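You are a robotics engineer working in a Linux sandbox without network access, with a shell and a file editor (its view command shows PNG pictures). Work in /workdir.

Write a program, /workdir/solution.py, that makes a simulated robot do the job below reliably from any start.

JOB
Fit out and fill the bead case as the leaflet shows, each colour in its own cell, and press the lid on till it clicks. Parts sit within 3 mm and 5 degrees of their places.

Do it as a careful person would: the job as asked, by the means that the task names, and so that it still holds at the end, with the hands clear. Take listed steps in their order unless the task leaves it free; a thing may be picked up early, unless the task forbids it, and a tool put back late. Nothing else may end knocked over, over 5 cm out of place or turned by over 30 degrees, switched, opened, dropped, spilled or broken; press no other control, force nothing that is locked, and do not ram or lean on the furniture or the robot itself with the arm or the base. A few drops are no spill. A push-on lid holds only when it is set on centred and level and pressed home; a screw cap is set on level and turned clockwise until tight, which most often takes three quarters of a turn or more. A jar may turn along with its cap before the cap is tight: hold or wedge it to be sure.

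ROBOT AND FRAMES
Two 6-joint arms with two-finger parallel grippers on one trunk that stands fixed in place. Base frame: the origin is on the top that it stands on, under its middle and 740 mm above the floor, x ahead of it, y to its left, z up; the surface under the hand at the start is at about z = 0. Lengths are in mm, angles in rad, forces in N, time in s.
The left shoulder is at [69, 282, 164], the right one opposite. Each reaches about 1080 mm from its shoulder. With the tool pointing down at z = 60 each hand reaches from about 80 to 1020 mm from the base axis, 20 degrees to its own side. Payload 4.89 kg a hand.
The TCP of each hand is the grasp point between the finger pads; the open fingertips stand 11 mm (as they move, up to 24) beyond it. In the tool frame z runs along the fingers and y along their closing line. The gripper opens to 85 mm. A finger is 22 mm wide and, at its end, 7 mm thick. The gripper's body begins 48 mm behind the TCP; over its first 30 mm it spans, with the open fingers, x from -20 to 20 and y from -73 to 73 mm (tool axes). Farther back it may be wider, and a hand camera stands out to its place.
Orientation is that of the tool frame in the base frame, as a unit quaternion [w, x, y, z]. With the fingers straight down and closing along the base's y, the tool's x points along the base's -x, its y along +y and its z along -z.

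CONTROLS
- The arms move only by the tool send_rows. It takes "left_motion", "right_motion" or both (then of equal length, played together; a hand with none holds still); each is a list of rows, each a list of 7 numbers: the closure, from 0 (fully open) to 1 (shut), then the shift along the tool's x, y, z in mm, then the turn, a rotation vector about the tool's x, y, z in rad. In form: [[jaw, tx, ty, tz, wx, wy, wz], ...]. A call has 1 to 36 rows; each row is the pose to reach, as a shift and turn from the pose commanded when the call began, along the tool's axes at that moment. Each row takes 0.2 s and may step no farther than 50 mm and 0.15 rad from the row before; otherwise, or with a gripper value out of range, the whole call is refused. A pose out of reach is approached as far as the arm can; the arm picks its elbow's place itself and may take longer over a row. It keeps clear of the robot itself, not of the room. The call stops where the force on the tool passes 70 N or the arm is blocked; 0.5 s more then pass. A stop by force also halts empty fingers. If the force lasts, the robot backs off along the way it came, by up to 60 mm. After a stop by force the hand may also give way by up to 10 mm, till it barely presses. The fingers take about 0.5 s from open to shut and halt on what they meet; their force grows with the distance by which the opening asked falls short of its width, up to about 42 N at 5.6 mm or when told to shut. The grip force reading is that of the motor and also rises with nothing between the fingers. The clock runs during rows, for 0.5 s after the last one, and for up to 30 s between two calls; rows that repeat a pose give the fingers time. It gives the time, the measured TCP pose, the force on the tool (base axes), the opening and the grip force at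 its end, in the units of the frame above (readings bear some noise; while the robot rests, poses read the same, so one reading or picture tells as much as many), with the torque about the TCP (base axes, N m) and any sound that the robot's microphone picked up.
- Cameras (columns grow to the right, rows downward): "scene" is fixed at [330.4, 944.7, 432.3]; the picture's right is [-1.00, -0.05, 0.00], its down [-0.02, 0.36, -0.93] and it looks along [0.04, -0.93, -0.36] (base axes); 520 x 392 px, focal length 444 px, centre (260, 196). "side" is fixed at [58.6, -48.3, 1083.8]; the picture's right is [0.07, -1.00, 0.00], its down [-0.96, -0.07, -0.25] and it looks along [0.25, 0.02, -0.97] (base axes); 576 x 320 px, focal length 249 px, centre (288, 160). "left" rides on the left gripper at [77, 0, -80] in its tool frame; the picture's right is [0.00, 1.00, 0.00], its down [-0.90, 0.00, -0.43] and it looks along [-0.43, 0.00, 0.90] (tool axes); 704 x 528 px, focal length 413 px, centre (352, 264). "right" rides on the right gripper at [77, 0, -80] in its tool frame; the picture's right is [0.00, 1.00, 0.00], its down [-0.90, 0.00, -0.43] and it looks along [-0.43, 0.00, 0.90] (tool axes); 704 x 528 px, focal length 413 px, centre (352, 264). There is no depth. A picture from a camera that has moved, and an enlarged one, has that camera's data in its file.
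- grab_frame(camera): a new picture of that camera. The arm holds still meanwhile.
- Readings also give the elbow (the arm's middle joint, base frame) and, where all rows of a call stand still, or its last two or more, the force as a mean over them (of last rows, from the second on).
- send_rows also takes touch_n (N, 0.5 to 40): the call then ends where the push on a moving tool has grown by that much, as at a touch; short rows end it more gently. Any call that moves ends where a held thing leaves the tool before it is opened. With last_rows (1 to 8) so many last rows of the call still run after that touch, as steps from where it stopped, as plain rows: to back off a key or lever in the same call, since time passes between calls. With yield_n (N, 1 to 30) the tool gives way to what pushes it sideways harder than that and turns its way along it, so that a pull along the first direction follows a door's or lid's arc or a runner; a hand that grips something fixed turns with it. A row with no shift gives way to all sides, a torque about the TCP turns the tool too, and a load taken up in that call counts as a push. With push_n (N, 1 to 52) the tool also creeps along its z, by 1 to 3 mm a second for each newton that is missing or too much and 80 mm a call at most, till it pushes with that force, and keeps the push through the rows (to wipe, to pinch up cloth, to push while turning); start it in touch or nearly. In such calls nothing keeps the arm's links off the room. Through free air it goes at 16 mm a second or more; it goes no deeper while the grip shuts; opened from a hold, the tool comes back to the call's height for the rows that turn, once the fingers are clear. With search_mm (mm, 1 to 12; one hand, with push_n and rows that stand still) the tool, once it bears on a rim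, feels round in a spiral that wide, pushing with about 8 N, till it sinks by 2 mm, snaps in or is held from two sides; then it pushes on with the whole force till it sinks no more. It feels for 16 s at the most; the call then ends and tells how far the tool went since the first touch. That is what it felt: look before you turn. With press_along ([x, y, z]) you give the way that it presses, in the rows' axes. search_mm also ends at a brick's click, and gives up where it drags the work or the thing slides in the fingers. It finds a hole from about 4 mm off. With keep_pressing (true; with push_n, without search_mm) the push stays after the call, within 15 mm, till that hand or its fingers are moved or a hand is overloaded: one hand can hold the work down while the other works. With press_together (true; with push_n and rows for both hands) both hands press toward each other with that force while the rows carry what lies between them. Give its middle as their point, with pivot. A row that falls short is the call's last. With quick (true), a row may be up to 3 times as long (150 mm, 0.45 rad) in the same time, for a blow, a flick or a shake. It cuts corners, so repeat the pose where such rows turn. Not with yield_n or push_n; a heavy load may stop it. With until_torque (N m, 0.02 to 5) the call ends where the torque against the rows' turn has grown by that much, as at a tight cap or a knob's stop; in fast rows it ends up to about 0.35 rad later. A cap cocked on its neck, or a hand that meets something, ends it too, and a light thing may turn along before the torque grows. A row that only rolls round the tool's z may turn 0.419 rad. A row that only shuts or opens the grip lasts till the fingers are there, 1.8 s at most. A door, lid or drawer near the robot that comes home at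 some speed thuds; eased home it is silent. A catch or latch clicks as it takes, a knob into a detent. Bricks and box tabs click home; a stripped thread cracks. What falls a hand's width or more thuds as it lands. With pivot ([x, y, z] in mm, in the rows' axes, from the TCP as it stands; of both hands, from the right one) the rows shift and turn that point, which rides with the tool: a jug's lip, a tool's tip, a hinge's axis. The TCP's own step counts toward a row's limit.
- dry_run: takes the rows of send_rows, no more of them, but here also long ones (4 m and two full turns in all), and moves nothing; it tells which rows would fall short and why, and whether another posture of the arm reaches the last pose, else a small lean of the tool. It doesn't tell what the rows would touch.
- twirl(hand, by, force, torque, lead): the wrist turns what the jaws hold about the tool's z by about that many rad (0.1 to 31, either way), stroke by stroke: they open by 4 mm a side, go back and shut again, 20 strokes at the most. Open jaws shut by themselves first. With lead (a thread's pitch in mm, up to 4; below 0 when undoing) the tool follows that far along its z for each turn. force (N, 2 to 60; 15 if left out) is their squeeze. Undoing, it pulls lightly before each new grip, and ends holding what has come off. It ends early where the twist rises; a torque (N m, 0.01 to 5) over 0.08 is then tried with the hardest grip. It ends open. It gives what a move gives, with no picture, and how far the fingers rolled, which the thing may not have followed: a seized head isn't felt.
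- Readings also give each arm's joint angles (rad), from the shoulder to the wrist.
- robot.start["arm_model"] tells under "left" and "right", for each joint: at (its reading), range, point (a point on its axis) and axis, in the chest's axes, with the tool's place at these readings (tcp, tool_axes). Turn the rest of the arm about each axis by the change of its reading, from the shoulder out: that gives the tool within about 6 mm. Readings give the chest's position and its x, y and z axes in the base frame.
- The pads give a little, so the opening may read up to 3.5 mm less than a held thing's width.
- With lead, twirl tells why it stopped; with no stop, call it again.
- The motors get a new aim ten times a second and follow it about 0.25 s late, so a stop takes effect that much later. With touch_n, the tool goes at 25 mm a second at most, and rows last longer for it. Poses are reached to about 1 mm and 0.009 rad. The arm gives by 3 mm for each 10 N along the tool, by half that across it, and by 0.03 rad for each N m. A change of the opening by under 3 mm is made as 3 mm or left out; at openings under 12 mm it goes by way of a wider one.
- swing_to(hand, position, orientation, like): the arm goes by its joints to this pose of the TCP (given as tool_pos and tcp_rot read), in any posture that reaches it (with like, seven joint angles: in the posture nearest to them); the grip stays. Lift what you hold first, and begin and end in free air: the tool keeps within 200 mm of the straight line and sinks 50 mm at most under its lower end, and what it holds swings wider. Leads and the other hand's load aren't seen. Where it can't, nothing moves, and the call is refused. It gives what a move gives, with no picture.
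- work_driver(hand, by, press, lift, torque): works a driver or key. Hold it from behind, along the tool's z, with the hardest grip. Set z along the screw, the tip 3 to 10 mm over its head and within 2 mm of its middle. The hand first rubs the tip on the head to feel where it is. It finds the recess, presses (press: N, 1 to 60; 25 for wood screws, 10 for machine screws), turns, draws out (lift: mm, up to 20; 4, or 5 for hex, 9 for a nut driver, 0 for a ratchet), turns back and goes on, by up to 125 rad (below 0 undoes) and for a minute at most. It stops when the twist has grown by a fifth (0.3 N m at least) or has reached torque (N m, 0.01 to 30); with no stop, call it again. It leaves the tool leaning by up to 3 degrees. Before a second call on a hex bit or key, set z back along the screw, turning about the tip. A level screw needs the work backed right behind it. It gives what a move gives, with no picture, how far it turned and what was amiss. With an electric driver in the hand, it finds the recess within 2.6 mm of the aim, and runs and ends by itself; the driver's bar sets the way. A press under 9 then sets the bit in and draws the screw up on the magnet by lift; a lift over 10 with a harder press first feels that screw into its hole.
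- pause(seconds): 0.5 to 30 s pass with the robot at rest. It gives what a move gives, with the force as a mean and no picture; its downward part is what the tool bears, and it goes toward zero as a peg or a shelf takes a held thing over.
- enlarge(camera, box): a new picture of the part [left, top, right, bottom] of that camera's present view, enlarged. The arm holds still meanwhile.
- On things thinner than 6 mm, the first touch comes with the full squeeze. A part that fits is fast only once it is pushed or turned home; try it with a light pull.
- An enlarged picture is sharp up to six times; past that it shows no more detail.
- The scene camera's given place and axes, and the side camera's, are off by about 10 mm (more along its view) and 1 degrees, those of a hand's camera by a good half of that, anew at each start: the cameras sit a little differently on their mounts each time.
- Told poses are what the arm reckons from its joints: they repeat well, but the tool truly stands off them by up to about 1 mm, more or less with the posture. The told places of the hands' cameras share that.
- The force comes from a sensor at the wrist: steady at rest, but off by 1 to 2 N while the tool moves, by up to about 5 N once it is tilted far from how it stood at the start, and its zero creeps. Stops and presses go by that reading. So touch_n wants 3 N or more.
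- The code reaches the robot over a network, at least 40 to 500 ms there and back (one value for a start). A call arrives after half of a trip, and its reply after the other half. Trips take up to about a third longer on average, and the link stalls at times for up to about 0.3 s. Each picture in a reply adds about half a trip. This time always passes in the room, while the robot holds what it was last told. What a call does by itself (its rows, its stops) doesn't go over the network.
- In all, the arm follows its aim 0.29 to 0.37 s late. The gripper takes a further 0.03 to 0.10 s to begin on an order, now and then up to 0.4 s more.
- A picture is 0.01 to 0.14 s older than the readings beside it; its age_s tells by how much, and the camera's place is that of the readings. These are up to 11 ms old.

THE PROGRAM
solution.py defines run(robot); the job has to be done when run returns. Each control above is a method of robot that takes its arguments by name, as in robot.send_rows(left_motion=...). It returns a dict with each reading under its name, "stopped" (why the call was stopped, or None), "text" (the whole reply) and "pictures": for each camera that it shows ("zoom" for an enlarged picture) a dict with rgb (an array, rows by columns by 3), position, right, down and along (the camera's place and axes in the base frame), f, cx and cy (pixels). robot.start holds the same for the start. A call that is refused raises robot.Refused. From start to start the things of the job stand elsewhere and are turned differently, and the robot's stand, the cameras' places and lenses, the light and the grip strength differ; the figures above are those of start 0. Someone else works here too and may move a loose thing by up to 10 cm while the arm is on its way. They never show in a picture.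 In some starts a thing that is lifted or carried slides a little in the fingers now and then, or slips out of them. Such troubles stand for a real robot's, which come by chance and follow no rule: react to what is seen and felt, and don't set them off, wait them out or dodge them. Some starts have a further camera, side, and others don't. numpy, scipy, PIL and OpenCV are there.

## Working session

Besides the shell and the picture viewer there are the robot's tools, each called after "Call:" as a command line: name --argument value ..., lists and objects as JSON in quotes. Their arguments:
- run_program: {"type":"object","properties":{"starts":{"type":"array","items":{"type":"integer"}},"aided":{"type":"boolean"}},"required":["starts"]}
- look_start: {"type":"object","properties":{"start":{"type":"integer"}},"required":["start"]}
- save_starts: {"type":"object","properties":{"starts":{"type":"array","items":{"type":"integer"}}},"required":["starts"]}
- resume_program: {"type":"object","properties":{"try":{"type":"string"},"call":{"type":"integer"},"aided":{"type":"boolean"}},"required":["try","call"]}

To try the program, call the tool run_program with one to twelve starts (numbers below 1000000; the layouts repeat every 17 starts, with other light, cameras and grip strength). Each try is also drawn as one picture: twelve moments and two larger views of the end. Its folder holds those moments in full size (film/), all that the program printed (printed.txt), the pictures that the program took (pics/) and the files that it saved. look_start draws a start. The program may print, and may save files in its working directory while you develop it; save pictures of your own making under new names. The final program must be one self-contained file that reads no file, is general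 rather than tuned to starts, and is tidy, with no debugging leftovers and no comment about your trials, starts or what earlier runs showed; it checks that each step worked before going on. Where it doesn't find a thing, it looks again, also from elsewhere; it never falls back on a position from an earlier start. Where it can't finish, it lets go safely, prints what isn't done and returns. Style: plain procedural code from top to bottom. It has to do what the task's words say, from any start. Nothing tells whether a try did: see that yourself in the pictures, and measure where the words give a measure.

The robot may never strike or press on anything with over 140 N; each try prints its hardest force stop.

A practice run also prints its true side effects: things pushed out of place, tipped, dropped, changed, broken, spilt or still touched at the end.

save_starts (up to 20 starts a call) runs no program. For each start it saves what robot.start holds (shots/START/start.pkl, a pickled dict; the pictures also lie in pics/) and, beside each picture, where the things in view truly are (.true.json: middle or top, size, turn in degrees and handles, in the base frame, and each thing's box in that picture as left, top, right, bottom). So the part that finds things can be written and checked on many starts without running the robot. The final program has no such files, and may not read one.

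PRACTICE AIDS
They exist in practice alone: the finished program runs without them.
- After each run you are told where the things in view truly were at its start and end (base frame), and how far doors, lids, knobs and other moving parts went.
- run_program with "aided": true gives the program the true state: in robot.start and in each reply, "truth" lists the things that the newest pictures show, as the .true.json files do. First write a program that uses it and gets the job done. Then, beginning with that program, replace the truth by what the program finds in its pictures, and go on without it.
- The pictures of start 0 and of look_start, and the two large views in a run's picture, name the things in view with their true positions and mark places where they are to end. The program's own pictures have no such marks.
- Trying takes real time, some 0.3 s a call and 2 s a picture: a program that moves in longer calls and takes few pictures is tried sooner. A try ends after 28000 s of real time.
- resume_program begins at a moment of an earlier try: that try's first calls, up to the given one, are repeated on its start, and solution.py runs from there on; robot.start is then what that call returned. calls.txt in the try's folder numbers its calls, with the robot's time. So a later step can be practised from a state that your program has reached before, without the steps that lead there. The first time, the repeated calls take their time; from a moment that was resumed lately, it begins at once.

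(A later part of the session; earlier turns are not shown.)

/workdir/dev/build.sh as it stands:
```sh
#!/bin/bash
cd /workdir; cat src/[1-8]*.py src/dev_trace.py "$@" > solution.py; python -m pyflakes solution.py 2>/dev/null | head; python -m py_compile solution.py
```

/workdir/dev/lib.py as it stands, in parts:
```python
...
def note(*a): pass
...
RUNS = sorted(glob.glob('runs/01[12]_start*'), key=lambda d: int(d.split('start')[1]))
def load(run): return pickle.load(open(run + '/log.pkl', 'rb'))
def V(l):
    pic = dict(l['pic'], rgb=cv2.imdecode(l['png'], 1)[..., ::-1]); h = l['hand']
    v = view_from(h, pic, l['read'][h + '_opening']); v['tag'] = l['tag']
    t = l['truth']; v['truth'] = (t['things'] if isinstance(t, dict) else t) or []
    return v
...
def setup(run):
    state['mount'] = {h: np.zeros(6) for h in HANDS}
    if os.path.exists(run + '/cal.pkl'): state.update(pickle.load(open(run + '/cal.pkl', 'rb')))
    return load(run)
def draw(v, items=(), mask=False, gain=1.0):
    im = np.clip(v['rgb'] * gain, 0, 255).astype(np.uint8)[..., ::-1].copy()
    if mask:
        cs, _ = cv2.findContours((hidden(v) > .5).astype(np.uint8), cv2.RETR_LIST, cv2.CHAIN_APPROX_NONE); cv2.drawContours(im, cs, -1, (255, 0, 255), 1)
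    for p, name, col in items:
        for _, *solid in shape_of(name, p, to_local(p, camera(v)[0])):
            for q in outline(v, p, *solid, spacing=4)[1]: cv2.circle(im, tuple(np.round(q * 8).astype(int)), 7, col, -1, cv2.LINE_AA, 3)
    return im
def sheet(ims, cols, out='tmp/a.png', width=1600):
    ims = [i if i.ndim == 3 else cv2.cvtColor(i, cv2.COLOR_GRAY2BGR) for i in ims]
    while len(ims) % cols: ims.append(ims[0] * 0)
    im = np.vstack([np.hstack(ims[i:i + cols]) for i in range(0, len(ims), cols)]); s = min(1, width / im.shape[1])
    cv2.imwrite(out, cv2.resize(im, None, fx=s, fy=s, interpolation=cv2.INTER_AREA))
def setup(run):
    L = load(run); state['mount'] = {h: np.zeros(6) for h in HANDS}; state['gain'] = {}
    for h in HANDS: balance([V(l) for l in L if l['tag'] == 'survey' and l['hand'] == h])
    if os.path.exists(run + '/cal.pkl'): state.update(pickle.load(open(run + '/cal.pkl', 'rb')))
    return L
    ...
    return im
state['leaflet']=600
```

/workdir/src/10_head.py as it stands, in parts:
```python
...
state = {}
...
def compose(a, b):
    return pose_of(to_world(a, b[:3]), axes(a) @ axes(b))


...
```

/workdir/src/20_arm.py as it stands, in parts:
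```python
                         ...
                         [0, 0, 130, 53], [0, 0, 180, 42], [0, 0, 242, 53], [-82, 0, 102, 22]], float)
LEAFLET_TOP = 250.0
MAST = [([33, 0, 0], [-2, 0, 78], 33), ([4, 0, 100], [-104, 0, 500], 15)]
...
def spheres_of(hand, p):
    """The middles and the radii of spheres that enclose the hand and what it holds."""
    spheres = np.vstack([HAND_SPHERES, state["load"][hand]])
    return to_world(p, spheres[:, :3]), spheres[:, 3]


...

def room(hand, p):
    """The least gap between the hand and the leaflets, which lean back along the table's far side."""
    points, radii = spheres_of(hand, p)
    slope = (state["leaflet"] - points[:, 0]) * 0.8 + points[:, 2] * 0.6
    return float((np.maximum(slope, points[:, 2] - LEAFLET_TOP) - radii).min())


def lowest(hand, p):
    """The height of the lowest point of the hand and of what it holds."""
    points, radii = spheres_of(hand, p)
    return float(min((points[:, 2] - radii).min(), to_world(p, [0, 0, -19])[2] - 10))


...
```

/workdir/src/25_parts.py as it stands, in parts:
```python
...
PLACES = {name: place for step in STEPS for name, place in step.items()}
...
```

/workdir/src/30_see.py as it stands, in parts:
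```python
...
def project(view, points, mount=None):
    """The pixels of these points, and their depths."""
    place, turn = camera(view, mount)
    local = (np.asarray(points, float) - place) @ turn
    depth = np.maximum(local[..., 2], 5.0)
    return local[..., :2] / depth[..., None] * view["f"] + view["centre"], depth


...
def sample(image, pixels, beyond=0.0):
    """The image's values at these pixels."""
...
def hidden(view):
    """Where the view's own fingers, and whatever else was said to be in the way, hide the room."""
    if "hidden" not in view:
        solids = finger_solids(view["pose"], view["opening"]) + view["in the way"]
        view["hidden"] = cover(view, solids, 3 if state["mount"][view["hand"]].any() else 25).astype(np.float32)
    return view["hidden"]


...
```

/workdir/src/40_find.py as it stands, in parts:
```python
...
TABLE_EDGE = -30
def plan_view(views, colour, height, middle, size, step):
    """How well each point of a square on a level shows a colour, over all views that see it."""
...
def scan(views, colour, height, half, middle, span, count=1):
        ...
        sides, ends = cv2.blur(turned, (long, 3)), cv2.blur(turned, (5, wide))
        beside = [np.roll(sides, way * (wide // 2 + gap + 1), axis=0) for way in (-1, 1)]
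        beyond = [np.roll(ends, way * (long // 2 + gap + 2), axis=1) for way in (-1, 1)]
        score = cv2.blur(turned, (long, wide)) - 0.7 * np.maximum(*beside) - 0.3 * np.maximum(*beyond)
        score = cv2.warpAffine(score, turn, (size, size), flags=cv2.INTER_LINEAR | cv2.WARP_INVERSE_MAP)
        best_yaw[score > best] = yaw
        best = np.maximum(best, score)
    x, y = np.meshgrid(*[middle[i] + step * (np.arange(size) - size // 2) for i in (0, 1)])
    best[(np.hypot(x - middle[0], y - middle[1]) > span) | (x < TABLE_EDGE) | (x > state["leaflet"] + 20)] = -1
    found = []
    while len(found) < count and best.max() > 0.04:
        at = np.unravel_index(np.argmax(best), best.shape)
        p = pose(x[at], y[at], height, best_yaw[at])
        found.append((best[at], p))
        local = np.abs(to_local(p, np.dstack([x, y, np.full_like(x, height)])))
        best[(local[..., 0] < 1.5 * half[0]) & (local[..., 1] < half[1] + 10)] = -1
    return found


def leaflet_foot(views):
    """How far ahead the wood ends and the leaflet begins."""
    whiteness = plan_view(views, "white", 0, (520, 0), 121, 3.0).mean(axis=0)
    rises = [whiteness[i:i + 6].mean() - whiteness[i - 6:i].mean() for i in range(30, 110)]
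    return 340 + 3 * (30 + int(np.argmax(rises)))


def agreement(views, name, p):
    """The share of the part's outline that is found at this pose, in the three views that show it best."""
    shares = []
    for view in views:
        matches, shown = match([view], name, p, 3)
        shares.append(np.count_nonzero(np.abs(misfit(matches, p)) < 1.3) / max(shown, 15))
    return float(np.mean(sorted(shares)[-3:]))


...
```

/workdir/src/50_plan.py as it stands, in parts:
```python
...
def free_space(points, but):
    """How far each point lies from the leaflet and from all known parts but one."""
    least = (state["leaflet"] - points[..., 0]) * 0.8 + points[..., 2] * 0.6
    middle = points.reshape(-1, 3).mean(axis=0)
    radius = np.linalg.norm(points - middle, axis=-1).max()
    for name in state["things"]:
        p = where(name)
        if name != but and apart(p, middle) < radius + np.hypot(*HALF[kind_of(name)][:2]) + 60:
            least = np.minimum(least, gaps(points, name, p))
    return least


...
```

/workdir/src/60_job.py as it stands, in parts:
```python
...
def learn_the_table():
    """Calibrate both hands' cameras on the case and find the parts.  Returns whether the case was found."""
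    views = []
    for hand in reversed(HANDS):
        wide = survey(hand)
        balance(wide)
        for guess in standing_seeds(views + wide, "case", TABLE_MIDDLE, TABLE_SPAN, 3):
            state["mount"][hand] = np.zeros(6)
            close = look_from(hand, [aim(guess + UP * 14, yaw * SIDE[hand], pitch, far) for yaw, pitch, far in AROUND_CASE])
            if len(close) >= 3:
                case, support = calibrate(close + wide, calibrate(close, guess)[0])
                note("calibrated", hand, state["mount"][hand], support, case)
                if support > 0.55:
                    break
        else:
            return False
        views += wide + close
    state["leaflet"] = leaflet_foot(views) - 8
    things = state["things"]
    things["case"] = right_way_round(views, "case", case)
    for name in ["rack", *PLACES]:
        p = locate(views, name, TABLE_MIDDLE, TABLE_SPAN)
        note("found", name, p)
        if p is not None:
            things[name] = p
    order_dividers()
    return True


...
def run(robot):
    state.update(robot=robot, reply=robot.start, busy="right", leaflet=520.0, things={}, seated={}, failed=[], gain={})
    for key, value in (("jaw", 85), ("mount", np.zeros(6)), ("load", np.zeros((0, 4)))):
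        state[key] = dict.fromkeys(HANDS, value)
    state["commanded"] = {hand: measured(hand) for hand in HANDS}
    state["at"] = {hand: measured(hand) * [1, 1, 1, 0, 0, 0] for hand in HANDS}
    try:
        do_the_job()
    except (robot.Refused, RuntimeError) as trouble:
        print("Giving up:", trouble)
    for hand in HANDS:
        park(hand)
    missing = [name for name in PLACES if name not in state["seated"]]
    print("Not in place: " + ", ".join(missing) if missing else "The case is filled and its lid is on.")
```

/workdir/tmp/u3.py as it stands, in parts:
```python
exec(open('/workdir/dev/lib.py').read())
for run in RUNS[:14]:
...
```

```bash
cd /workdir; for s in 14 16; do f=runs/016_start$s/trace.txt; n=$(grep -n "== red pot" $f | head -1 | cut -d: -f1); sed -n "$n,\$p" $f | grep "^==\|SITS\|JAM\|DRY\|^grasp\|LOST\|SEARCH" | cut -c1-140; python3 -c "import pickle;print(pickle.load(open('runs/016_start$s/cal.pkl','rb'))['leaflet'])"; done; python3 - <<'E'
import cv2,numpy as np
a=[cv2.imread('/workdir/runs/016_start%d/film.png'%s) for s in (14,16)]
print(a[0].shape)
E
```

```text
== red pot
grasp red pot right set down 52 [132.9, -285.2, 45.3, 74.9, 35.0, 0.0]
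grasp red pot right put in 52 [140.0, -180.0, 56.7, 30.0, -0.0, 0.0]
SITS red pot [-0.1, -5.4, 0.2, 0.0, -0.0, 0.0] 0.98 | true [-0.1, -4.9, 0.0] yaw -40.0 tilt 0
SITS red pot [-0.2, -0.7, 0.0, -0.0, -0.0, 0.0] 0.93 | true [-0.5, 0.0, 0.0] yaw -39.0 tilt 0
== orange pot
grasp orange pot right put in 52 [421.0, 6.3, 56.7, 30.4, -0.0, 0.0]
SITS orange pot [-1.0, -5.1, 0.6, -0.0, -0.0, 0.0] 0.93 | true [-1.2, -4.9, 0.0] yaw -44.0 tilt 0
SITS orange pot [-0.9, -0.5, 0.4, -0.0, -0.0, 0.0] 0.91 | true [-0.6, 0.2, 0.0] yaw -43.0 tilt 0
== yellow pot
== green pot
grasp green pot right put in 52 [234.1, -227.1, 56.7, 28.3, -0.0, 0.0]
SITS green pot [-0.5, -5.3, -0.2, -0.0, -0.0, 0.0] 0.73 | true [0.8, -4.4, 0.0] yaw -20.0 tilt 0
SITS green pot [-0.6, -0.5, -0.4, -0.0, -0.0, 0.0] 0.79 | true [0.4, 0.6, 0.0] yaw -20.0 tilt 0
== yellow pot
== yellow pot
530
== red pot
grasp red pot left put in 52 [65.7, 100.5, 56.7, 0.6, -0.0, 0.0]
SITS red pot [1.0, -4.5, -0.3, -0.0, -0.0, 0.0] 0.76 | true [0.0, -3.9, 0.0] yaw -78.0 tilt 0
SITS red pot [1.5, 0.3, -0.6, -0.0, -0.0, 0.0] 0.77 | true [0.2, 1.1, 0.0] yaw -79.0 tilt 0
== orange pot
grasp orange pot right put in 52 [269.4, -228.4, 56.7, 30.4, -0.0, 0.0]
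SITS orange pot [0.1, -5.3, 0.7, -0.0, -0.0, 0.0] 0.98 | true [-0.2, -4.5, 0.0] yaw 57.0 tilt 0
SITS orange pot [0.5, -1.5, 0.7, 0.0, -0.0, 0.0] 0.93 | true [-0.1, -1.5, 0.0] yaw 56.0 tilt 0
== yellow pot
grasp yellow pot left put in 52 [310.5, 346.6, 56.7, -30.2, -0.0, 0.0]
SITS yellow pot [0.1, -5.4, 0.2, 0.0, -0.0, 0.0] 1.0 | true [-0.2, -5.1, 0.0] yaw 78.0 tilt 0
SITS yellow pot [0.2, 0.1, 0.0, -0.0, -0.0, 0.0] 0.89 | true [0.1, 0.9, 0.0] yaw 78.0 tilt 0
== green pot
grasp green pot right set down 52 [91.4, -267.7, 45.3, 90.6, 35.0, 0.0]
grasp green pot right put in 52 [220.0, -220.0, 56.7, 30.0, -0.0, 0.0]
SITS green pot [-0.2, -5.4, -0.1, -0.0, -0.0, 0.0] 0.76 | true [0.7, -4.7, 0.0] yaw -26.0 tilt 0
SITS green pot [0.2, -1.2, -0.1, -0.0, -0.0, 0.0] 0.7 | true [0.8, -0.7, 0.0] yaw -26.0 tilt 0
== teal pot
grasp teal pot left set down 52 [237.4, 342.2, 46.5, -30.0, 20.0, 0.0]
grasp teal pot left put in 52 [240.0, 240.0, 56.7, -30.0, -0.0, 0.0]
SITS teal pot [-0.2, -0.2, 0.1, 0.0, -0.0, 0.0] 0.84 | true [-0.6, 0.4, 0.0] yaw -46.0 tilt 0
== blue pot
grasp blue pot right put in 52 [421.2, -70.8, 56.7, 27.1, -0.0, 0.0]
SITS blue pot [0.6, -0.1, 1.6, -0.0, -0.0, 0.0] 0.93 | true [-0.8, 0.8, 0.0] yaw -23.0 tilt 0
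== purple pot
== pink pot
grasp pink pot right put in 52 [131.5, -146.1, 56.7, 30.1, -0.0, 0.0]
SITS pink pot [-1.1, 0.0, 0.5, 0.0, -0.0, 0.0] 0.98 | true [-1.0, -0.3, 0.0] yaw -41.0 tilt 0
== purple pot
== purple pot
482
(1000, 1280, 3)
```

View /workdir/runs/016_start14/film.png

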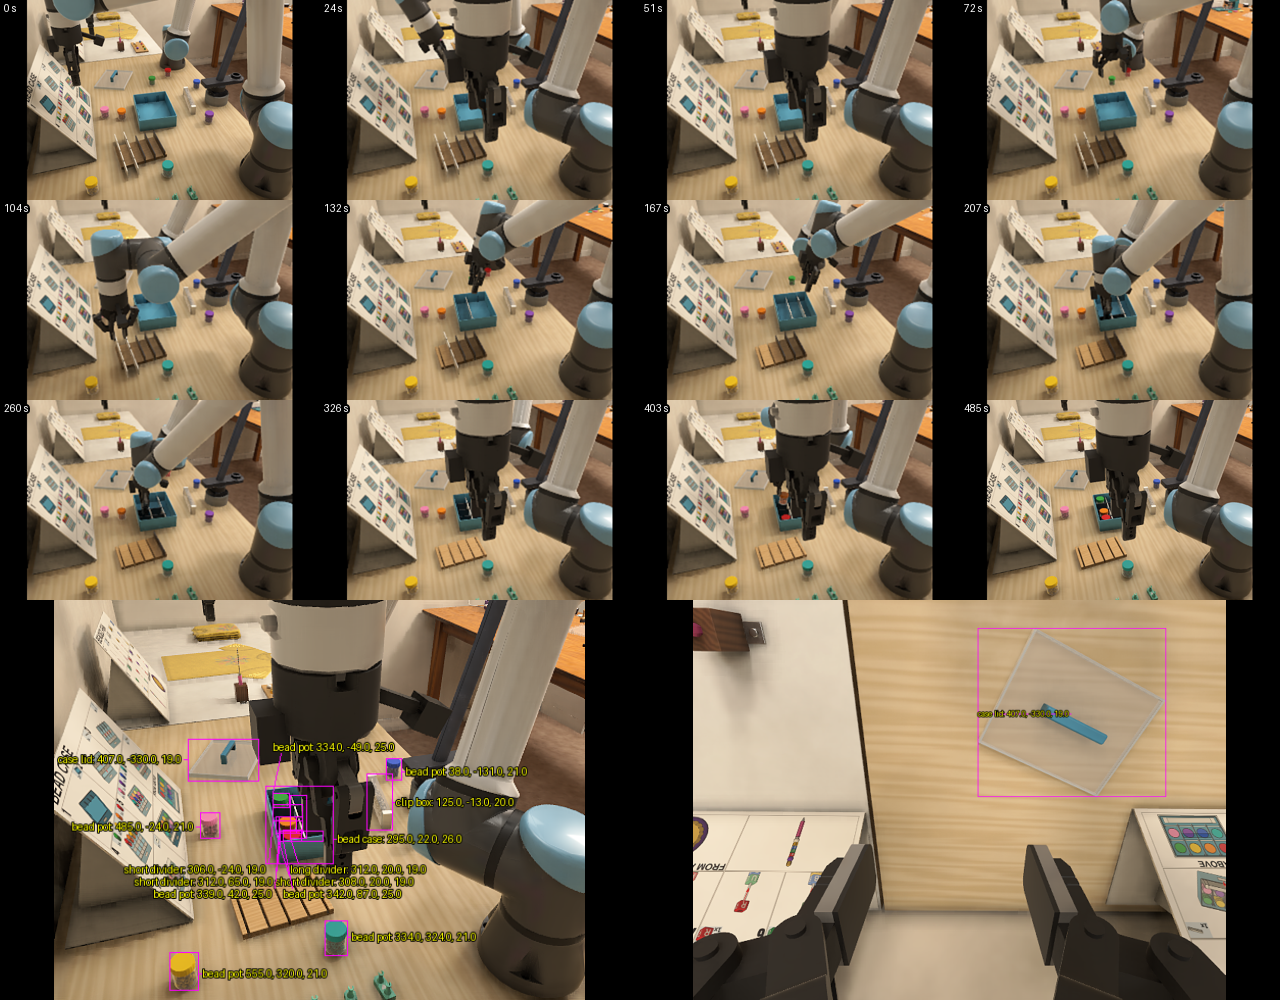

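```bash
cd /workdir; cat > tmp/u4.py <<'E'
exec(open('/workdir/dev/lib.py').read())
def ortho(views,z,x0,x1,y0,y1,step):
    X,Y=np.meshgrid(np.arange(x1,x0,-step),np.arange(y1,y0,-step),indexing='ij'); P=np.dstack([X,Y,np.full_like(X,z)]).astype(float)
    tot=np.zeros(X.shape+(3,)); w=np.zeros(X.shape)
    for v in views:
        px,d=project(v,P); m=(1-sample(hidden(v),px,1.0))*(d>20)*(300/np.maximum(d,150))**2
        tot+=sample(v['rgb']*state['gain'][v['hand']],px)*m[...,None]; w+=m
    return np.clip(tot/(w[...,None]+1e-6)*150,0,255).astype(np.uint8)[...,::-1].copy()
ims=[]
for run in RUNS[:14:2]+['runs/016_start14','runs/016_start16']:
    if '016' in run: L=load(run); state.update(pickle.load(open(run+'/cal.pkl','rb')))
    else: L=setup(run)
    vs=[V(l) for l in L[:24] if 'survey' in l['tag']]
    im=ortho(vs,0,-40,720,-700,700,2.7)
    for y in range(-600,601,100): cv2.line(im,(int((700-y)/2.7),0),(int((700-y)/2.7),8 if y else 20),(0,0,255))
    cv2.putText(im,run[-7:],(5,275),0,.5,(0,0,255)); ims.append(im)
sheet(ims,3)
E
python3 tmp/u4.py
```

```text
(no output)
```

View /workdir/tmp/a.png

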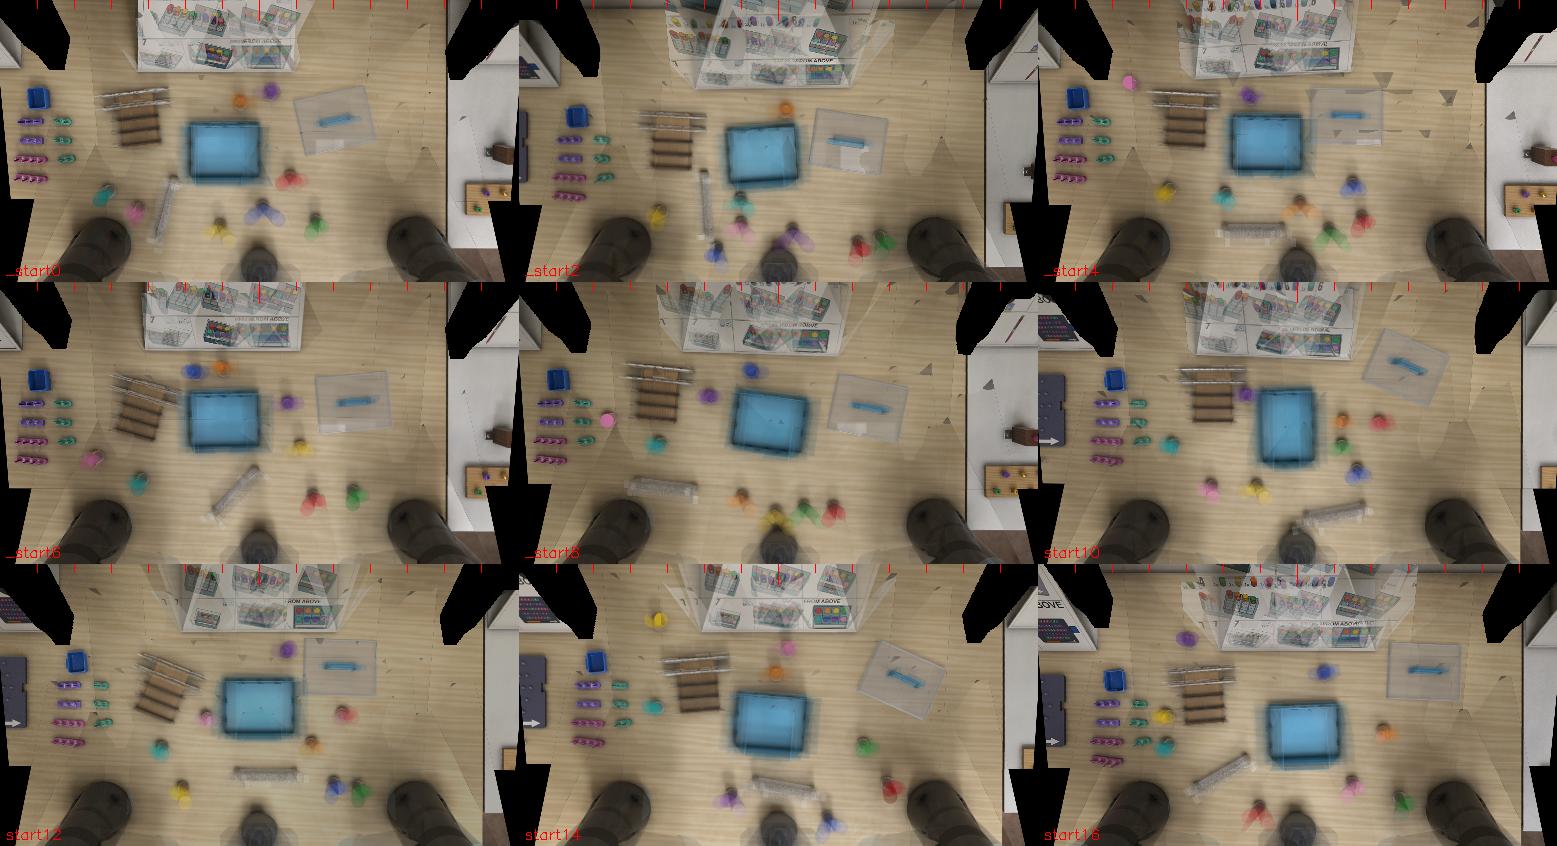

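```bash
cd /workdir; python3 - <<'E'
s=open('/workdir/src/20_arm.py').read()
a=s.index('def room'); b=s.index('def lowest')
s=s[:a]+'''def leaflet_gaps(points):
    """How far each point lies from the leaflet, which leans back at the table's far side, and from its neighbours."""
    (foot, middle), (x, y, z) = state["leaflet"], np.moveaxis(points, -1, 0)
    beside = np.minimum(np.abs(y - middle) - LEAFLET_HALF - 8, 480 - np.abs(y))
    return np.maximum.reduce([(foot - x) * 0.8 + z * 0.6, z - LEAFLET_TOP, beside])


def room(hand, p):
    """The least gap between the hand and the leaflets."""
    points, radii = spheres_of(hand, p)
    return float((leaflet_gaps(points) - radii).min())


'''+s[b:]
s=s.replace('LEAFLET_TOP = 250.0','LEAFLET_TOP, LEAFLET_HALF = 250.0, 212.0')
open('/workdir/src/20_arm.py','w').write(s)
s=open('/workdir/src/40_find.py').read()
s=s.replace('''    best[(np.hypot(x - middle[0], y - middle[1]) > span) | (x < TABLE_EDGE) | (x > state["leaflet"] + 20)] = -1
''','''    covered = leaflet_gaps(np.dstack([x, y, 0 * x])) < -12
    best[(np.hypot(x - middle[0], y - middle[1]) > span) | (x < TABLE_EDGE) | covered] = -1
''')
a=s.index('def leaflet_foot'); b=s.index('def agreement')
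s=s[:a]+'''def leaflet_foot(views):
    """How far ahead the leaflet begins, less a margin, and where its middle is."""
    whiteness = plan_view(views, "white", 0, (520, 0), 281, 3.0)
    ahead = whiteness[100:200].mean(axis=0)
    foot = 110 + int(np.argmax([ahead[i:i + 6].mean() - ahead[i - 6:i].mean() for i in range(110, 190)]))
    across = np.convolve(whiteness[:, foot + 3:foot + 9].mean(axis=1), np.ones(int(LEAFLET_HALF / 1.5)), "same")
    return 520 + 3 * (foot - 140) - 8, 3 * (int(np.argmax(across)) - 140)


'''+s[b:]
open('/workdir/src/40_find.py','w').write(s)
s=open('/workdir/src/50_plan.py').read()
s=s.replace('''least = (state["leaflet"] - points[..., 0]) * 0.8 + points[..., 2] * 0.6''','''least = leaflet_gaps(points)''')
open('/workdir/src/50_plan.py','w').write(s)
s=open('/workdir/src/60_job.py').read()
s=s.replace('leaflet_foot(views) - 8','leaflet_foot(views)').replace('leaflet=520.0','leaflet=(520, 0)')
s=s.replace('''    things = state["things"]
    things["case"] = right''','''    note("leaflet", state["leaflet"])
    things = state["things"]
    things["case"] = right''')
open('/workdir/src/60_job.py','w').write(s)
s=open('/workdir/dev/lib.py').read()
s=s.replace("state['leaflet']=600","state['leaflet']=(600,0)")
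s+='''
def setup2(run):
    L=load(run); state.update(pickle.load(open(run+'/cal.pkl','rb')))
    if not isinstance(state['leaflet'],tuple): state['leaflet']=(state['leaflet'],0)
    return L
'''
open('/workdir/dev/lib.py','w').write(s)
E
cat > tmp/u5.py <<'E'
exec(open('/workdir/dev/lib.py').read())
for run in RUNS[:14]+['runs/016_start14','runs/016_start16']:
    L=setup2(run) if '016' in run else setup(run)
    vs=[V(l) for l in L[:24] if 'survey' in l['tag']]
    print(run[-7:],leaflet_foot(vs),end='; ')
E
python3 tmp/u5.py; dev/build.sh
```

```text
_start0 (518, 117); _start1 (530, 42); _start2 (476, 12); _start3 (530, -3); _start4 (509, 66); _start5 (482, 42); _start6 (530, 99); _start7 (482, 48); _start8 (518, 45); _start9 (527, -63); start10 (506, 63); start11 (503, 9); start12 (530, -3); start13 (530, -3); start14 (530, -6); start16 (479, -6); 
```

Call:
run_program --starts '[14,16,1,2]' --aided true

```text
start 14: the program ran to its end; ended at 1294 s after 1004 calls; force stops 0; side effects: none; picture: runs/017_start14/film.png
truly, at the start (base frame, mm): bead case middle [293.0, 22.0, 26.0], turned -94.0 degrees; long divider middle [459.0, 221.0, 19.0], turned -86.0 degrees; long divider middle [426.0, 218.0, 19.0], turned -86.0 degrees; short divider middle [328.0, 211.0, 19.0], turned -86.0 degrees; short divider middle [361.0, 213.0, 19.0], turned -86.0 degrees; short divider middle [393.0, 216.0, 19.0], turned -86.0 degrees; bead pot middle [130.0, -291.0, 21.0], turned 168.0 degrees; bead pot middle [421.0, 6.0, 21.0], turned -13.0 degrees; bead pot middle [555.0, 320.0, 21.0], turned -14.0 degrees; bead pot middle [234.0, -227.0, 21.0], turned 7.0 degrees; bead pot middle [334.0, 324.0, 21.0], turned -128.0 degrees; bead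 pot middle [38.0, -131.0, 21.0], turned -56.0 degrees; bead pot middle [99.0, 126.0, 21.0], turned 73.0 degrees; bead pot middle [485.0, -24.0, 21.0], turned -52.0 degrees; clip box middle [125.0, -13.0, 20.0], turned 80.0 degrees; case lid middle [407.0, -330.0, 19.0], turned -114.0 degrees
truly, at the end (base frame, mm): bead case middle [295.0, 23.0, 26.0], turned -95.0 degrees; long divider middle [312.0, 21.0, 19.0], turned -95.0 degrees; long divider middle [261.0, 26.0, 19.0], turned -95.0 degrees; short divider middle [304.0, -24.0, 19.0], turned -5.0 degrees; short divider middle [309.0, 21.0, 19.0], turned -5.0 degrees; short divider middle [313.0, 66.0, 19.0], turned -5.0 degrees; bead pot middle [343.0, 86.0, 25.0], turned -132.0 degrees; bead pot middle [340.0, 41.0, 25.0], turned 42.0 degrees; bead pot middle [336.0, -4.0, 25.0], turned -83.0 degrees; bead pot middle [331.0, -49.0, 25.0], turned 74.0 degrees; bead pot middle [293.0, 92.0, 25.0], turned 165.0 degrees; bead pot middle [289.0, 45.0, 25.0], turned 11.0 degrees; bead pot middle [285.0, 1.0, 25.0], turned -3.0 degrees; bead pot middle [281.0, -44.0, 25.0], turned -1.0 degrees; clip box middle [241.0, 28.0, 24.0], turned 85.0 degrees; case lid middle [295.0, 22.0, 63.0], turned -95.0 degrees
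Not in place: lid

start 16: the program ran to its end; ended at 1393 s after 979 calls; force stops 0; side effects: none; picture: runs/017_start16/film.png
truly, at the start (base frame, mm): bead case middle [269.0, -17.0, 26.0], turned -88.0 degrees; long divider middle [430.0, 258.0, 19.0], turned -86.0 degrees; long divider middle [397.0, 255.0, 19.0], turned -86.0 degrees; short divider middle [298.0, 247.0, 19.0], turned -86.0 degrees; short divider middle [331.0, 250.0, 19.0], turned -86.0 degrees; short divider middle [364.0, 252.0, 19.0], turned -86.0 degrees; bead pot middle [66.0, 101.0, 21.0], turned -75.0 degrees; bead pot middle [269.0, -229.0, 21.0], turned -88.0 degrees; bead pot middle [310.0, 347.0, 21.0], turned 49.0 degrees; bead pot middle [91.0, -274.0, 21.0], turned 6.0 degrees; bead pot middle [234.0, 345.0, 21.0], turned -76.0 degrees; bead pot middle [421.0, -70.0, 21.0], turned 4.0 degrees; bead pot middle [507.0, 290.0, 21.0], turned 69.0 degrees; bead pot middle [131.0, -146.0, 21.0], turned 168.0 degrees; clip box middle [159.0, 203.0, 20.0], turned 120.0 degrees; case lid middle [428.0, -338.0, 19.0], turned -93.0 degrees
truly, at the end (base frame, mm): bead case middle [269.0, -19.0, 26.0], turned -88.0 degrees; long divider middle [287.0, -18.0, 19.0], turned -88.0 degrees; long divider middle [236.0, -20.0, 19.0], turned -88.0 degrees; short divider middle [284.0, -63.0, 19.0], turned 2.0 degrees; short divider middle [284.0, -19.0, 19.0], turned 2.0 degrees; short divider middle [282.0, 26.0, 19.0], turned 2.0 degrees; bead pot middle [310.0, 49.0, 25.0], turned -167.0 degrees; bead pot middle [311.0, 5.0, 25.0], turned -32.0 degrees; bead pot middle [314.0, -41.0, 25.0], turned -10.0 degrees; bead pot middle [314.0, -86.0, 25.0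], turned 65.0 degrees; bead pot middle [259.0, 49.0, 25.0], turned -135.0 degrees; bead pot middle [260.0, 3.0, 25.0], turned 68.0 degrees; bead pot middle [262.0, -42.0, 25.0], turned 11.0 degrees; bead pot middle [264.0, -87.0, 25.0], turned -129.0 degrees; clip box middle [214.0, -20.0, 24.0], turned 92.0 degrees; case lid middle [270.0, -19.0, 63.0], turned -88.0 degrees
Not in place: lid

start 1: the program ran to its end; ended at 800 s after 609 calls; force stops 0; side effects: none; picture: runs/017_start1/film.png
truly, at the start (base frame, mm): bead case middle [370.0, 51.0, 26.0], turned -84.0 degrees; long divider middle [451.0, 260.0, 19.0], turned -105.0 degrees; long divider middle [419.0, 268.0, 19.0], turned -105.0 degrees; short divider middle [323.0, 294.0, 19.0], turned -105.0 degrees; short divider middle [355.0, 286.0, 19.0], turned -105.0 degrees; short divider middle [387.0, 277.0, 19.0], turned -105.0 degrees; bead pot middle [161.0, -278.0, 21.0], turned -66.0 degrees; bead pot middle [494.0, -28.0, 21.0], turned 143.0 degrees; bead pot middle [359.0, 391.0, 21.0], turned -81.0 degrees; bead pot middle [229.0, -288.0, 21.0], turned -134.0 degrees; bead pot middle [249.0, 62.0, 21.0], turned 125.0 degrees; bead pot middle [226.0, -56.0, 21.0], turned 163.0 degrees; bead pot middle [234.0, 261.0, 21.0], turned 98.0 degrees; bead pot middle [227.0, 368.0, 21.0], turned 18.0 degrees; clip box middle [134.0, 207.0, 20.0], turned -52.0 degrees; case lid middle [418.0, -183.0, 19.0], turned -100.0 degrees
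truly, at the end (base frame, mm): bead case middle [370.0, 51.0, 26.0], turned -84.0 degrees; long divider middle [387.0, 53.0, 19.0], turned -84.0 degrees; long divider middle [336.0, 48.0, 19.0], turned -84.0 degrees; short divider middle [387.0, 8.0, 19.0], turned 5.0 degrees; short divider middle [341.0, 242.0, 14.0], turned -90.0 degrees; short divider middle [379.0, 97.0, 19.0], turned 6.0 degrees; bead pot middle [161.0, -278.0, 21.0], turned -66.0 degrees; bead pot middle [494.0, -28.0, 21.0], turned 143.0 degrees; bead pot middle [359.0, 391.0, 21.0], turned -81.0 degrees; bead pot middle [229.0, -288.0, 21.0], turned -134.0 degrees; bead pot middle [249.0, 62.0, 21.0], turned 125.0 degrees; bead pot middle [226.0, -56.0, 21.0], turned 163.0 degrees; bead pot middle [234.0, 261.0, 21.0], turned 98.0 degrees; bead pot middle [227.0, 368.0, 21.0], turned 18.0 degrees; clip box middle [134.0, 207.0, 20.0], turned -52.0 degrees; case lid middle [418.0, -183.0, 19.0], turned -100.0 degrees
Not in place: short divider 2, red pot, orange pot, yellow pot, green pot, teal pot, blue pot, purple pot, pink pot, clip box, lid

start 2: the program ran to its end; ended at 1489 s after 993 calls; force stops 12, the hardest at 105 N; side effects: none; picture: runs/017_start2/film.png
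truly, at the start (base frame, mm): bead case middle [302.0, 44.0, 26.0], turned -86.0 degrees; long divider middle [405.0, 282.0, 19.0], turned -93.0 degrees; long divider middle [372.0, 284.0, 19.0], turned -93.0 degrees; short divider middle [273.0, 288.0, 19.0], turned -93.0 degrees; short divider middle [306.0, 287.0, 19.0], turned -93.0 degrees; short divider middle [339.0, 285.0, 19.0], turned -93.0 degrees; bead pot middle [66.0, -209.0, 21.0], turned 81.0 degrees; bead pot middle [418.0, -19.0, 21.0], turned 86.0 degrees; bead pot middle [150.0, 315.0, 21.0], turned -163.0 degrees; bead pot middle [82.0, -270.0, 21.0], turned -3.0 degrees; bead pot middle [182.0, 102.0, 21.0], turned 113.0 degrees; bead pot middle [52.0, 164.0, 21.0], turned 68.0 degrees; bead pot middle [100.0, -36.0, 21.0], turned 113.0 degrees; bead pot middle [118.0, 100.0, 21.0], turned 153.0 degrees; clip box middle [174.0, 195.0, 20.0], turned -176.0 degrees; case lid middle [337.0, -186.0, 19.0], turned -98.0 degrees
truly, at the end (base frame, mm): bead case middle [302.0, 42.0, 26.0], turned -86.0 degrees; long divider middle [320.0, 43.0, 19.0], turned -86.0 degrees; long divider middle [269.0, 39.0, 19.0], turned -86.0 degrees; short divider middle [319.0, -2.0, 19.0], turned 4.0 degrees; short divider middle [316.0, 42.0, 19.0], turned 4.0 degrees; short divider middle [313.0, 87.0, 19.0], turned 4.0 degrees; bead pot middle [341.0, 112.0, 25.0], turned 150.0 degrees; bead pot middle [345.0, 66.0, 25.0], turned 32.0 degrees; bead pot middle [348.0, 22.0, 25.0], turned 142.0 degrees; bead pot middle [349.0, -24.0, 25.0], turned 60.0 degrees; bead pot middle [290.0, 109.0, 25.0], turned 51.0 degrees; bead pot middle [293.0, 63.0, 25.0], turned 9.0 degrees; bead pot middle [297.0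, 18.0, 25.0], turned 88.0 degrees; bead pot middle [299.0, -27.0, 25.0], turned 97.0 degrees; clip box middle [248.0, 38.0, 24.0], turned 94.0 degrees; case lid middle [303.0, 42.0, 63.0], turned -86.0 degrees
Not in place: lid
```

```bash
cd /workdir; f=runs/017_start14/trace.txt; n=$(grep -n "== lid" $f | head -1 | cut -d: -f1); sed -n "$n,+38p" $f | cut -c1-150 | sed 's/err \[[^]]*\] //' | tail -24; for s in 14 16 2; do f=runs/017_start$s/trace.txt; echo $s; grep "SITS lid\|SITS clip\|JAM\|LOST\|DRY\|lid touch" $f | cut -c1-140 | head -12; done; grep -B2 "passed its limit" runs/017_start2/trace.txt | cut -c1-250 | head -24
```

```text
    798.0 r [406.9, -330.7, 46.0, 65.8, 0.0, 0.0] F [-0.6, -1.0, -0.1] op 39.6 0.0
    799.9 r [406.9, -330.7, 46.0, 65.8, 0.0, 0.0] F [-0.8, -1.1, -0.3] op 14.0 39.6
    801.0 r [406.9, -330.7, 58.0, 65.8, 0.0, 0.0] F [-0.9, -0.4, -1.4] op 14.0 39.9
    802.5 r [406.9, -330.7, 107.0, 65.8, 0.0, 0.0] F [-0.8, -0.8, -1.4] op 14.0 40.2
    806.0 r [292.5, 1.2, 109.0, 85.3, 0.0, 0.0] F [-0.5, -0.9, -0.8] op 14.0 39.5
  pic 103 line_up>put_in right
in hand [1.7, 0.4, -1.0] [0.3, -0.6, 0.0] 0.75 | true [0.8, 0.3, -0.8] yaw -0.4 tilt 0
case [-0.1, 0.0, 0.0, 0.0, 0.0, 0.0] 1.0
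    807.3 r [294.6, 20.6, 105.0, 84.9, -0.0, 0.0] F [-0.5, -0.8, -0.2] op 14.0 39.8
    808.4 r [294.6, 20.6, 105.0, 84.9, -0.0, 0.0] F [-1.2, -0.6, -1.4] op 14.0 39.9
    809.5 r [294.6, 20.6, 105.0, 84.9, -0.0, 0.0] F [-1.5, -1.0, -0.3] op 14.0 39.4
    812.1 r [294.6, 20.6, 87.0, 84.9, -0.0, 0.0] F [-0.4, -0.8, 0.6] op 14.0 39.7 stopped in row 10 (right hand): the force on th
lid touch 1.44
    813.3 r [294.6, 20.6, 89.3, 84.9, -0.0, 0.0] F [-1.5, -1.7, 5.4] op 14.0 40.0
    814.4 r [294.6, 20.6, 87.3, 84.9, -0.0, 0.0] F [-2.2, -3.0, 10.7] op 14.0 39.9
    815.5 r [294.6, 20.6, 85.3, 84.9, -0.0, 0.0] F [-2.7, -3.5, 13.2] op 14.0 39.9
    816.6 r [294.6, 20.6, 83.3, 84.9, -0.0, 0.0] F [-3.7, -4.5, 18.0] op 14.0 39.8
    817.8 r [294.6, 20.6, 81.3, 84.9, -0.0, 0.0] F [-4.9, -5.4, 21.8] op 14.0 39.9 heard: snap
    819.7 r [294.6, 20.6, 91.0, 84.9, -0.0, 0.0] F [-1.0, -0.7, -4.3] op 14.0 39.6
    822.1 r [294.6, 20.6, 91.0, 84.9, -0.0, 0.0] F [-0.9, -0.9, -0.4] op 39.6 0.0
    823.6 r [294.6, 20.6, 103.0, 84.9, -0.0, 0.0] F [-0.8, -0.7, -0.6] op 39.6 0.0
    824.7 r [294.6, 20.6, 148.0, 84.9, -0.0, 0.0] F [-0.6, -0.6, -0.7] op 39.6 0.1
    826.1 r [292.8, 0.7, 178.0, 84.9, 0.0, 0.0] F [-0.4, -0.3, -0.8] op 59.6 0.1
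  pic 104 check>put_in right
14
SITS clip box [-0.4, 0.1, 0.0, -0.0, -0.0, 0.0] 0.82 | true [-0.3, -0.1, 0.0] yaw 0.0 tilt 0
lid touch 1.44
SITS lid [1.4, 4.5, 0.0, -0.0, -0.0, 0.0] 0.83 | true [1.0, -0.4, 0.0] yaw 0.0 tilt 0
16
SITS clip box [-0.7, -1.0, 0.0, 0.2, -0.0, 0.0] 0.86 | true [-0.9, -0.9, 0.0] yaw 0.0 tilt 0
lid touch 1.43
SITS lid [1.4, 4.6, 0.0, 0.1, -0.0, 0.0] 0.73 | true [0.0, 0.5, 0.0] yaw 0.0 tilt 0
2
SITS clip box [-0.5, 0.1, 0.0, -0.1, -0.0, 0.0] 0.85 | true [-0.8, 0.0, 0.0] yaw 0.0 tilt 0
lid touch 1.63
SITS lid [-0.3, -4.8, 0.0, -0.0, -0.0, 0.0] 0.86 | true [0.1, 0.5, 0.0] yaw 0.0 tilt 0
    1077.2 r [425.8, -386.8, 314.1, 33.3, -2.8, 0.0] err [2.5, 0.4, 0.7] F [0.8, -0.1, 1.0] op 85.1 0.1
    1079.3 r [400.0, -480.0, 340.0, 0.0, 0.0, 0.0] err [3.0, 0.7, 0.5] F [0.7, 0.1, 0.3] op 85.1 0.0
    1083.1 l [695.3, 280.3, 194.3, -90.0, -15.0, 0.0] err [-66.0, 45.5, 33.0] F [-3.4, 1.1, 1.3] op 84.8 0.1 stops so far: 1, the hardest at 70 N stopped in row 14 (left hand): the force on the tool passed its limit at 70 N (the readings are from aft
    1084.7 l [695.3, 317.8, 254.4, -90.0, -15.0, 0.0] err [-63.1, 11.7, -24.4] F [-2.7, 1.4, -0.3] op 80.0 3.1 stops so far: 2, the hardest at 83 N stopped in row 3 (left hand): the force on the tool passed its limit at 83 N (the readings are from af
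    1086.4 l [738.7, 306.2, 254.4, -120.0, -15.0, 0.0] err [-107.2, 27.6, -24.1] F [-1.1, 0.5, -1.2] op 80.3 2.4 stops so far: 3, the hardest at 83 N stopped in row 3 (left hand): the force on the tool passed its limit at 82 N (the readings are from 
--
    1168.8 l [345.7, 49.0, 194.3, -180.0, -15.0, 0.0] err [-0.8, 1.5, 4.4] F [-0.1, -1.5, 0.2] op 85.1 0.1 stops so far: 3, the hardest at 83 N
  pic 139 look_at>search left
    1174.3 l [711.7, 271.0, 194.3, -90.0, -15.0, 0.0] err [-106.1, -6.0, 17.9] F [-3.2, 1.4, 3.5] op 85.6 0.0 stops so far: 4, the hardest at 83 N stopped in row 17 (left hand): the force on the tool passed its limit at 70 N (the readings are from af
    1176.0 l [711.7, 308.5, 254.4, -90.0, -15.0, 0.0] err [-83.3, -38.2, -35.7] F [-1.6, -0.4, -0.5] op 77.6 0.0 stops so far: 5, the hardest at 105 N stopped in row 4 (left hand): the force on the tool passed its limit at 105 N (the readings are fro
    1177.6 l [755.1, 296.8, 254.4, -120.0, -15.0, 0.0] err [-127.8, -25.3, -36.0] F [0.8, -0.5, 0.5] op 79.5 2.7 stops so far: 6, the hardest at 105 N stopped in row 3 (left hand): the force on the tool passed its limit at 78 N (the readings are from
--
  pic 154 look_from>survey>search left
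    1266.4 l [400.0, 250.0, 234.3, -86.1, -11.7, 0.0] err [1.6, 1.9, 5.4] F [0.2, -0.2, 0.0] op 85.1 0.0 stops so far: 6, the hardest at 105 N
    1269.9 l [714.0, 271.0, 194.3, -90.0, -15.0, 0.0] err [-87.3, -6.3, 14.7] F [-5.4, 0.3, 0.3] op 84.0 0.0 stops so far: 7, the hardest at 105 N stopped in row 11 (left hand): the force on the tool passed its limit at 91 N (the readings are from af
    1271.5 l [714.0, 308.5, 254.4, -90.0, -15.0, 0.0] err [-82.9, -41.2, -39.3] F [0.7, -0.3, 0.9] op 74.4 0.1 stops so far: 8, the hardest at 105 N stopped in row 3 (left hand): the force on the tool passed its limit at 78 N (the readings are from a
    1272.9 l [757.4, 296.8, 254.4, -120.0, -15.0, 0.0] err [-127.3, -27.1, -39.6] F [0.3, 0.9, 1.3] op 74.9 0.1 stops so far: 9, the hardest at 105 N stopped in row 3 (left hand): the force on the tool passed its limit at 74 N (the readings are from 
--
  pic 165 look_from>survey>search left
    1335.2 l [400.0, 250.0, 234.3, -86.1, -11.7, 0.0] err [0.7, 2.6, 2.6] F [0.6, 0.3, 0.4] op 85.1 0.0 stops so far: 9, the hardest at 105 N
    1338.1 l [714.0, 273.3, 194.3, -90.0, -15.0, 0.0] err [-88.4, -6.2, 11.2] F [-2.2, -0.6, 0.3] op 84.8 0.1 stops so far: 10, the hardest at 105 N stopped in row 11 (left hand): the force on the tool passed its limit at 70 N (the readings are from 
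    1339.7 l [714.0, 310.8, 254.4, -90.0, -15.0, 0.0] err [-83.4, -41.9, -45.1] F [0.2, 0.4, 0.3] op 74.9 0.1 stops so far: 11, the hardest at 105 N stopped in row 3 (left hand): the force on the tool passed its limit at 78 N (the readings are from a
    1341.2 l [757.4, 299.2, 254.4, -120.0, -15.0, 0.0] err [-127.8, -28.3, -44.9] F [0.0, 0.1, 0.6] op 75.2 0.0 stops so far: 12, the hardest at 105 N stopped in row 3 (left hand): the force on the tool passed its limit at 73 N (the readings are from
```

```bash
cd /workdir; grep -A2 "check>put_in" runs/017_start14/trace.txt | tail -3 | cut -c1-150; cat > tmp/u6.py <<'E'
exec(open('/workdir/dev/lib.py').read())
ims=[]
for s in (14,2):
    L=setup2('runs/017_start%d'%s); i=[i for i,l in enumerate(L) if l['tag'].startswith('check')][-1]
    for j in (i-1,i):
        v=V(L[j]); c=L[j]['things']['case']
        its=[(c,'veiled case',(0,0,255))]+([(compose(c,PLACES['lid']),'lid',(0,255,0))] if j==i else [])
        ims.append(draw(v,its,gain=1.2))
sheet(ims,2,width=1400)
E
python3 tmp/u6.py
```

```text
  pic 104 check>put_in right
case [-3.8, 2.2, 0.0, -0.3, 0.0, 0.0] 0.63
SITS lid [1.4, 4.5, 0.0, -0.0, -0.0, 0.0] 0.83 | true [1.0, -0.4, 0.0] yaw 0.0 tilt 0
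```

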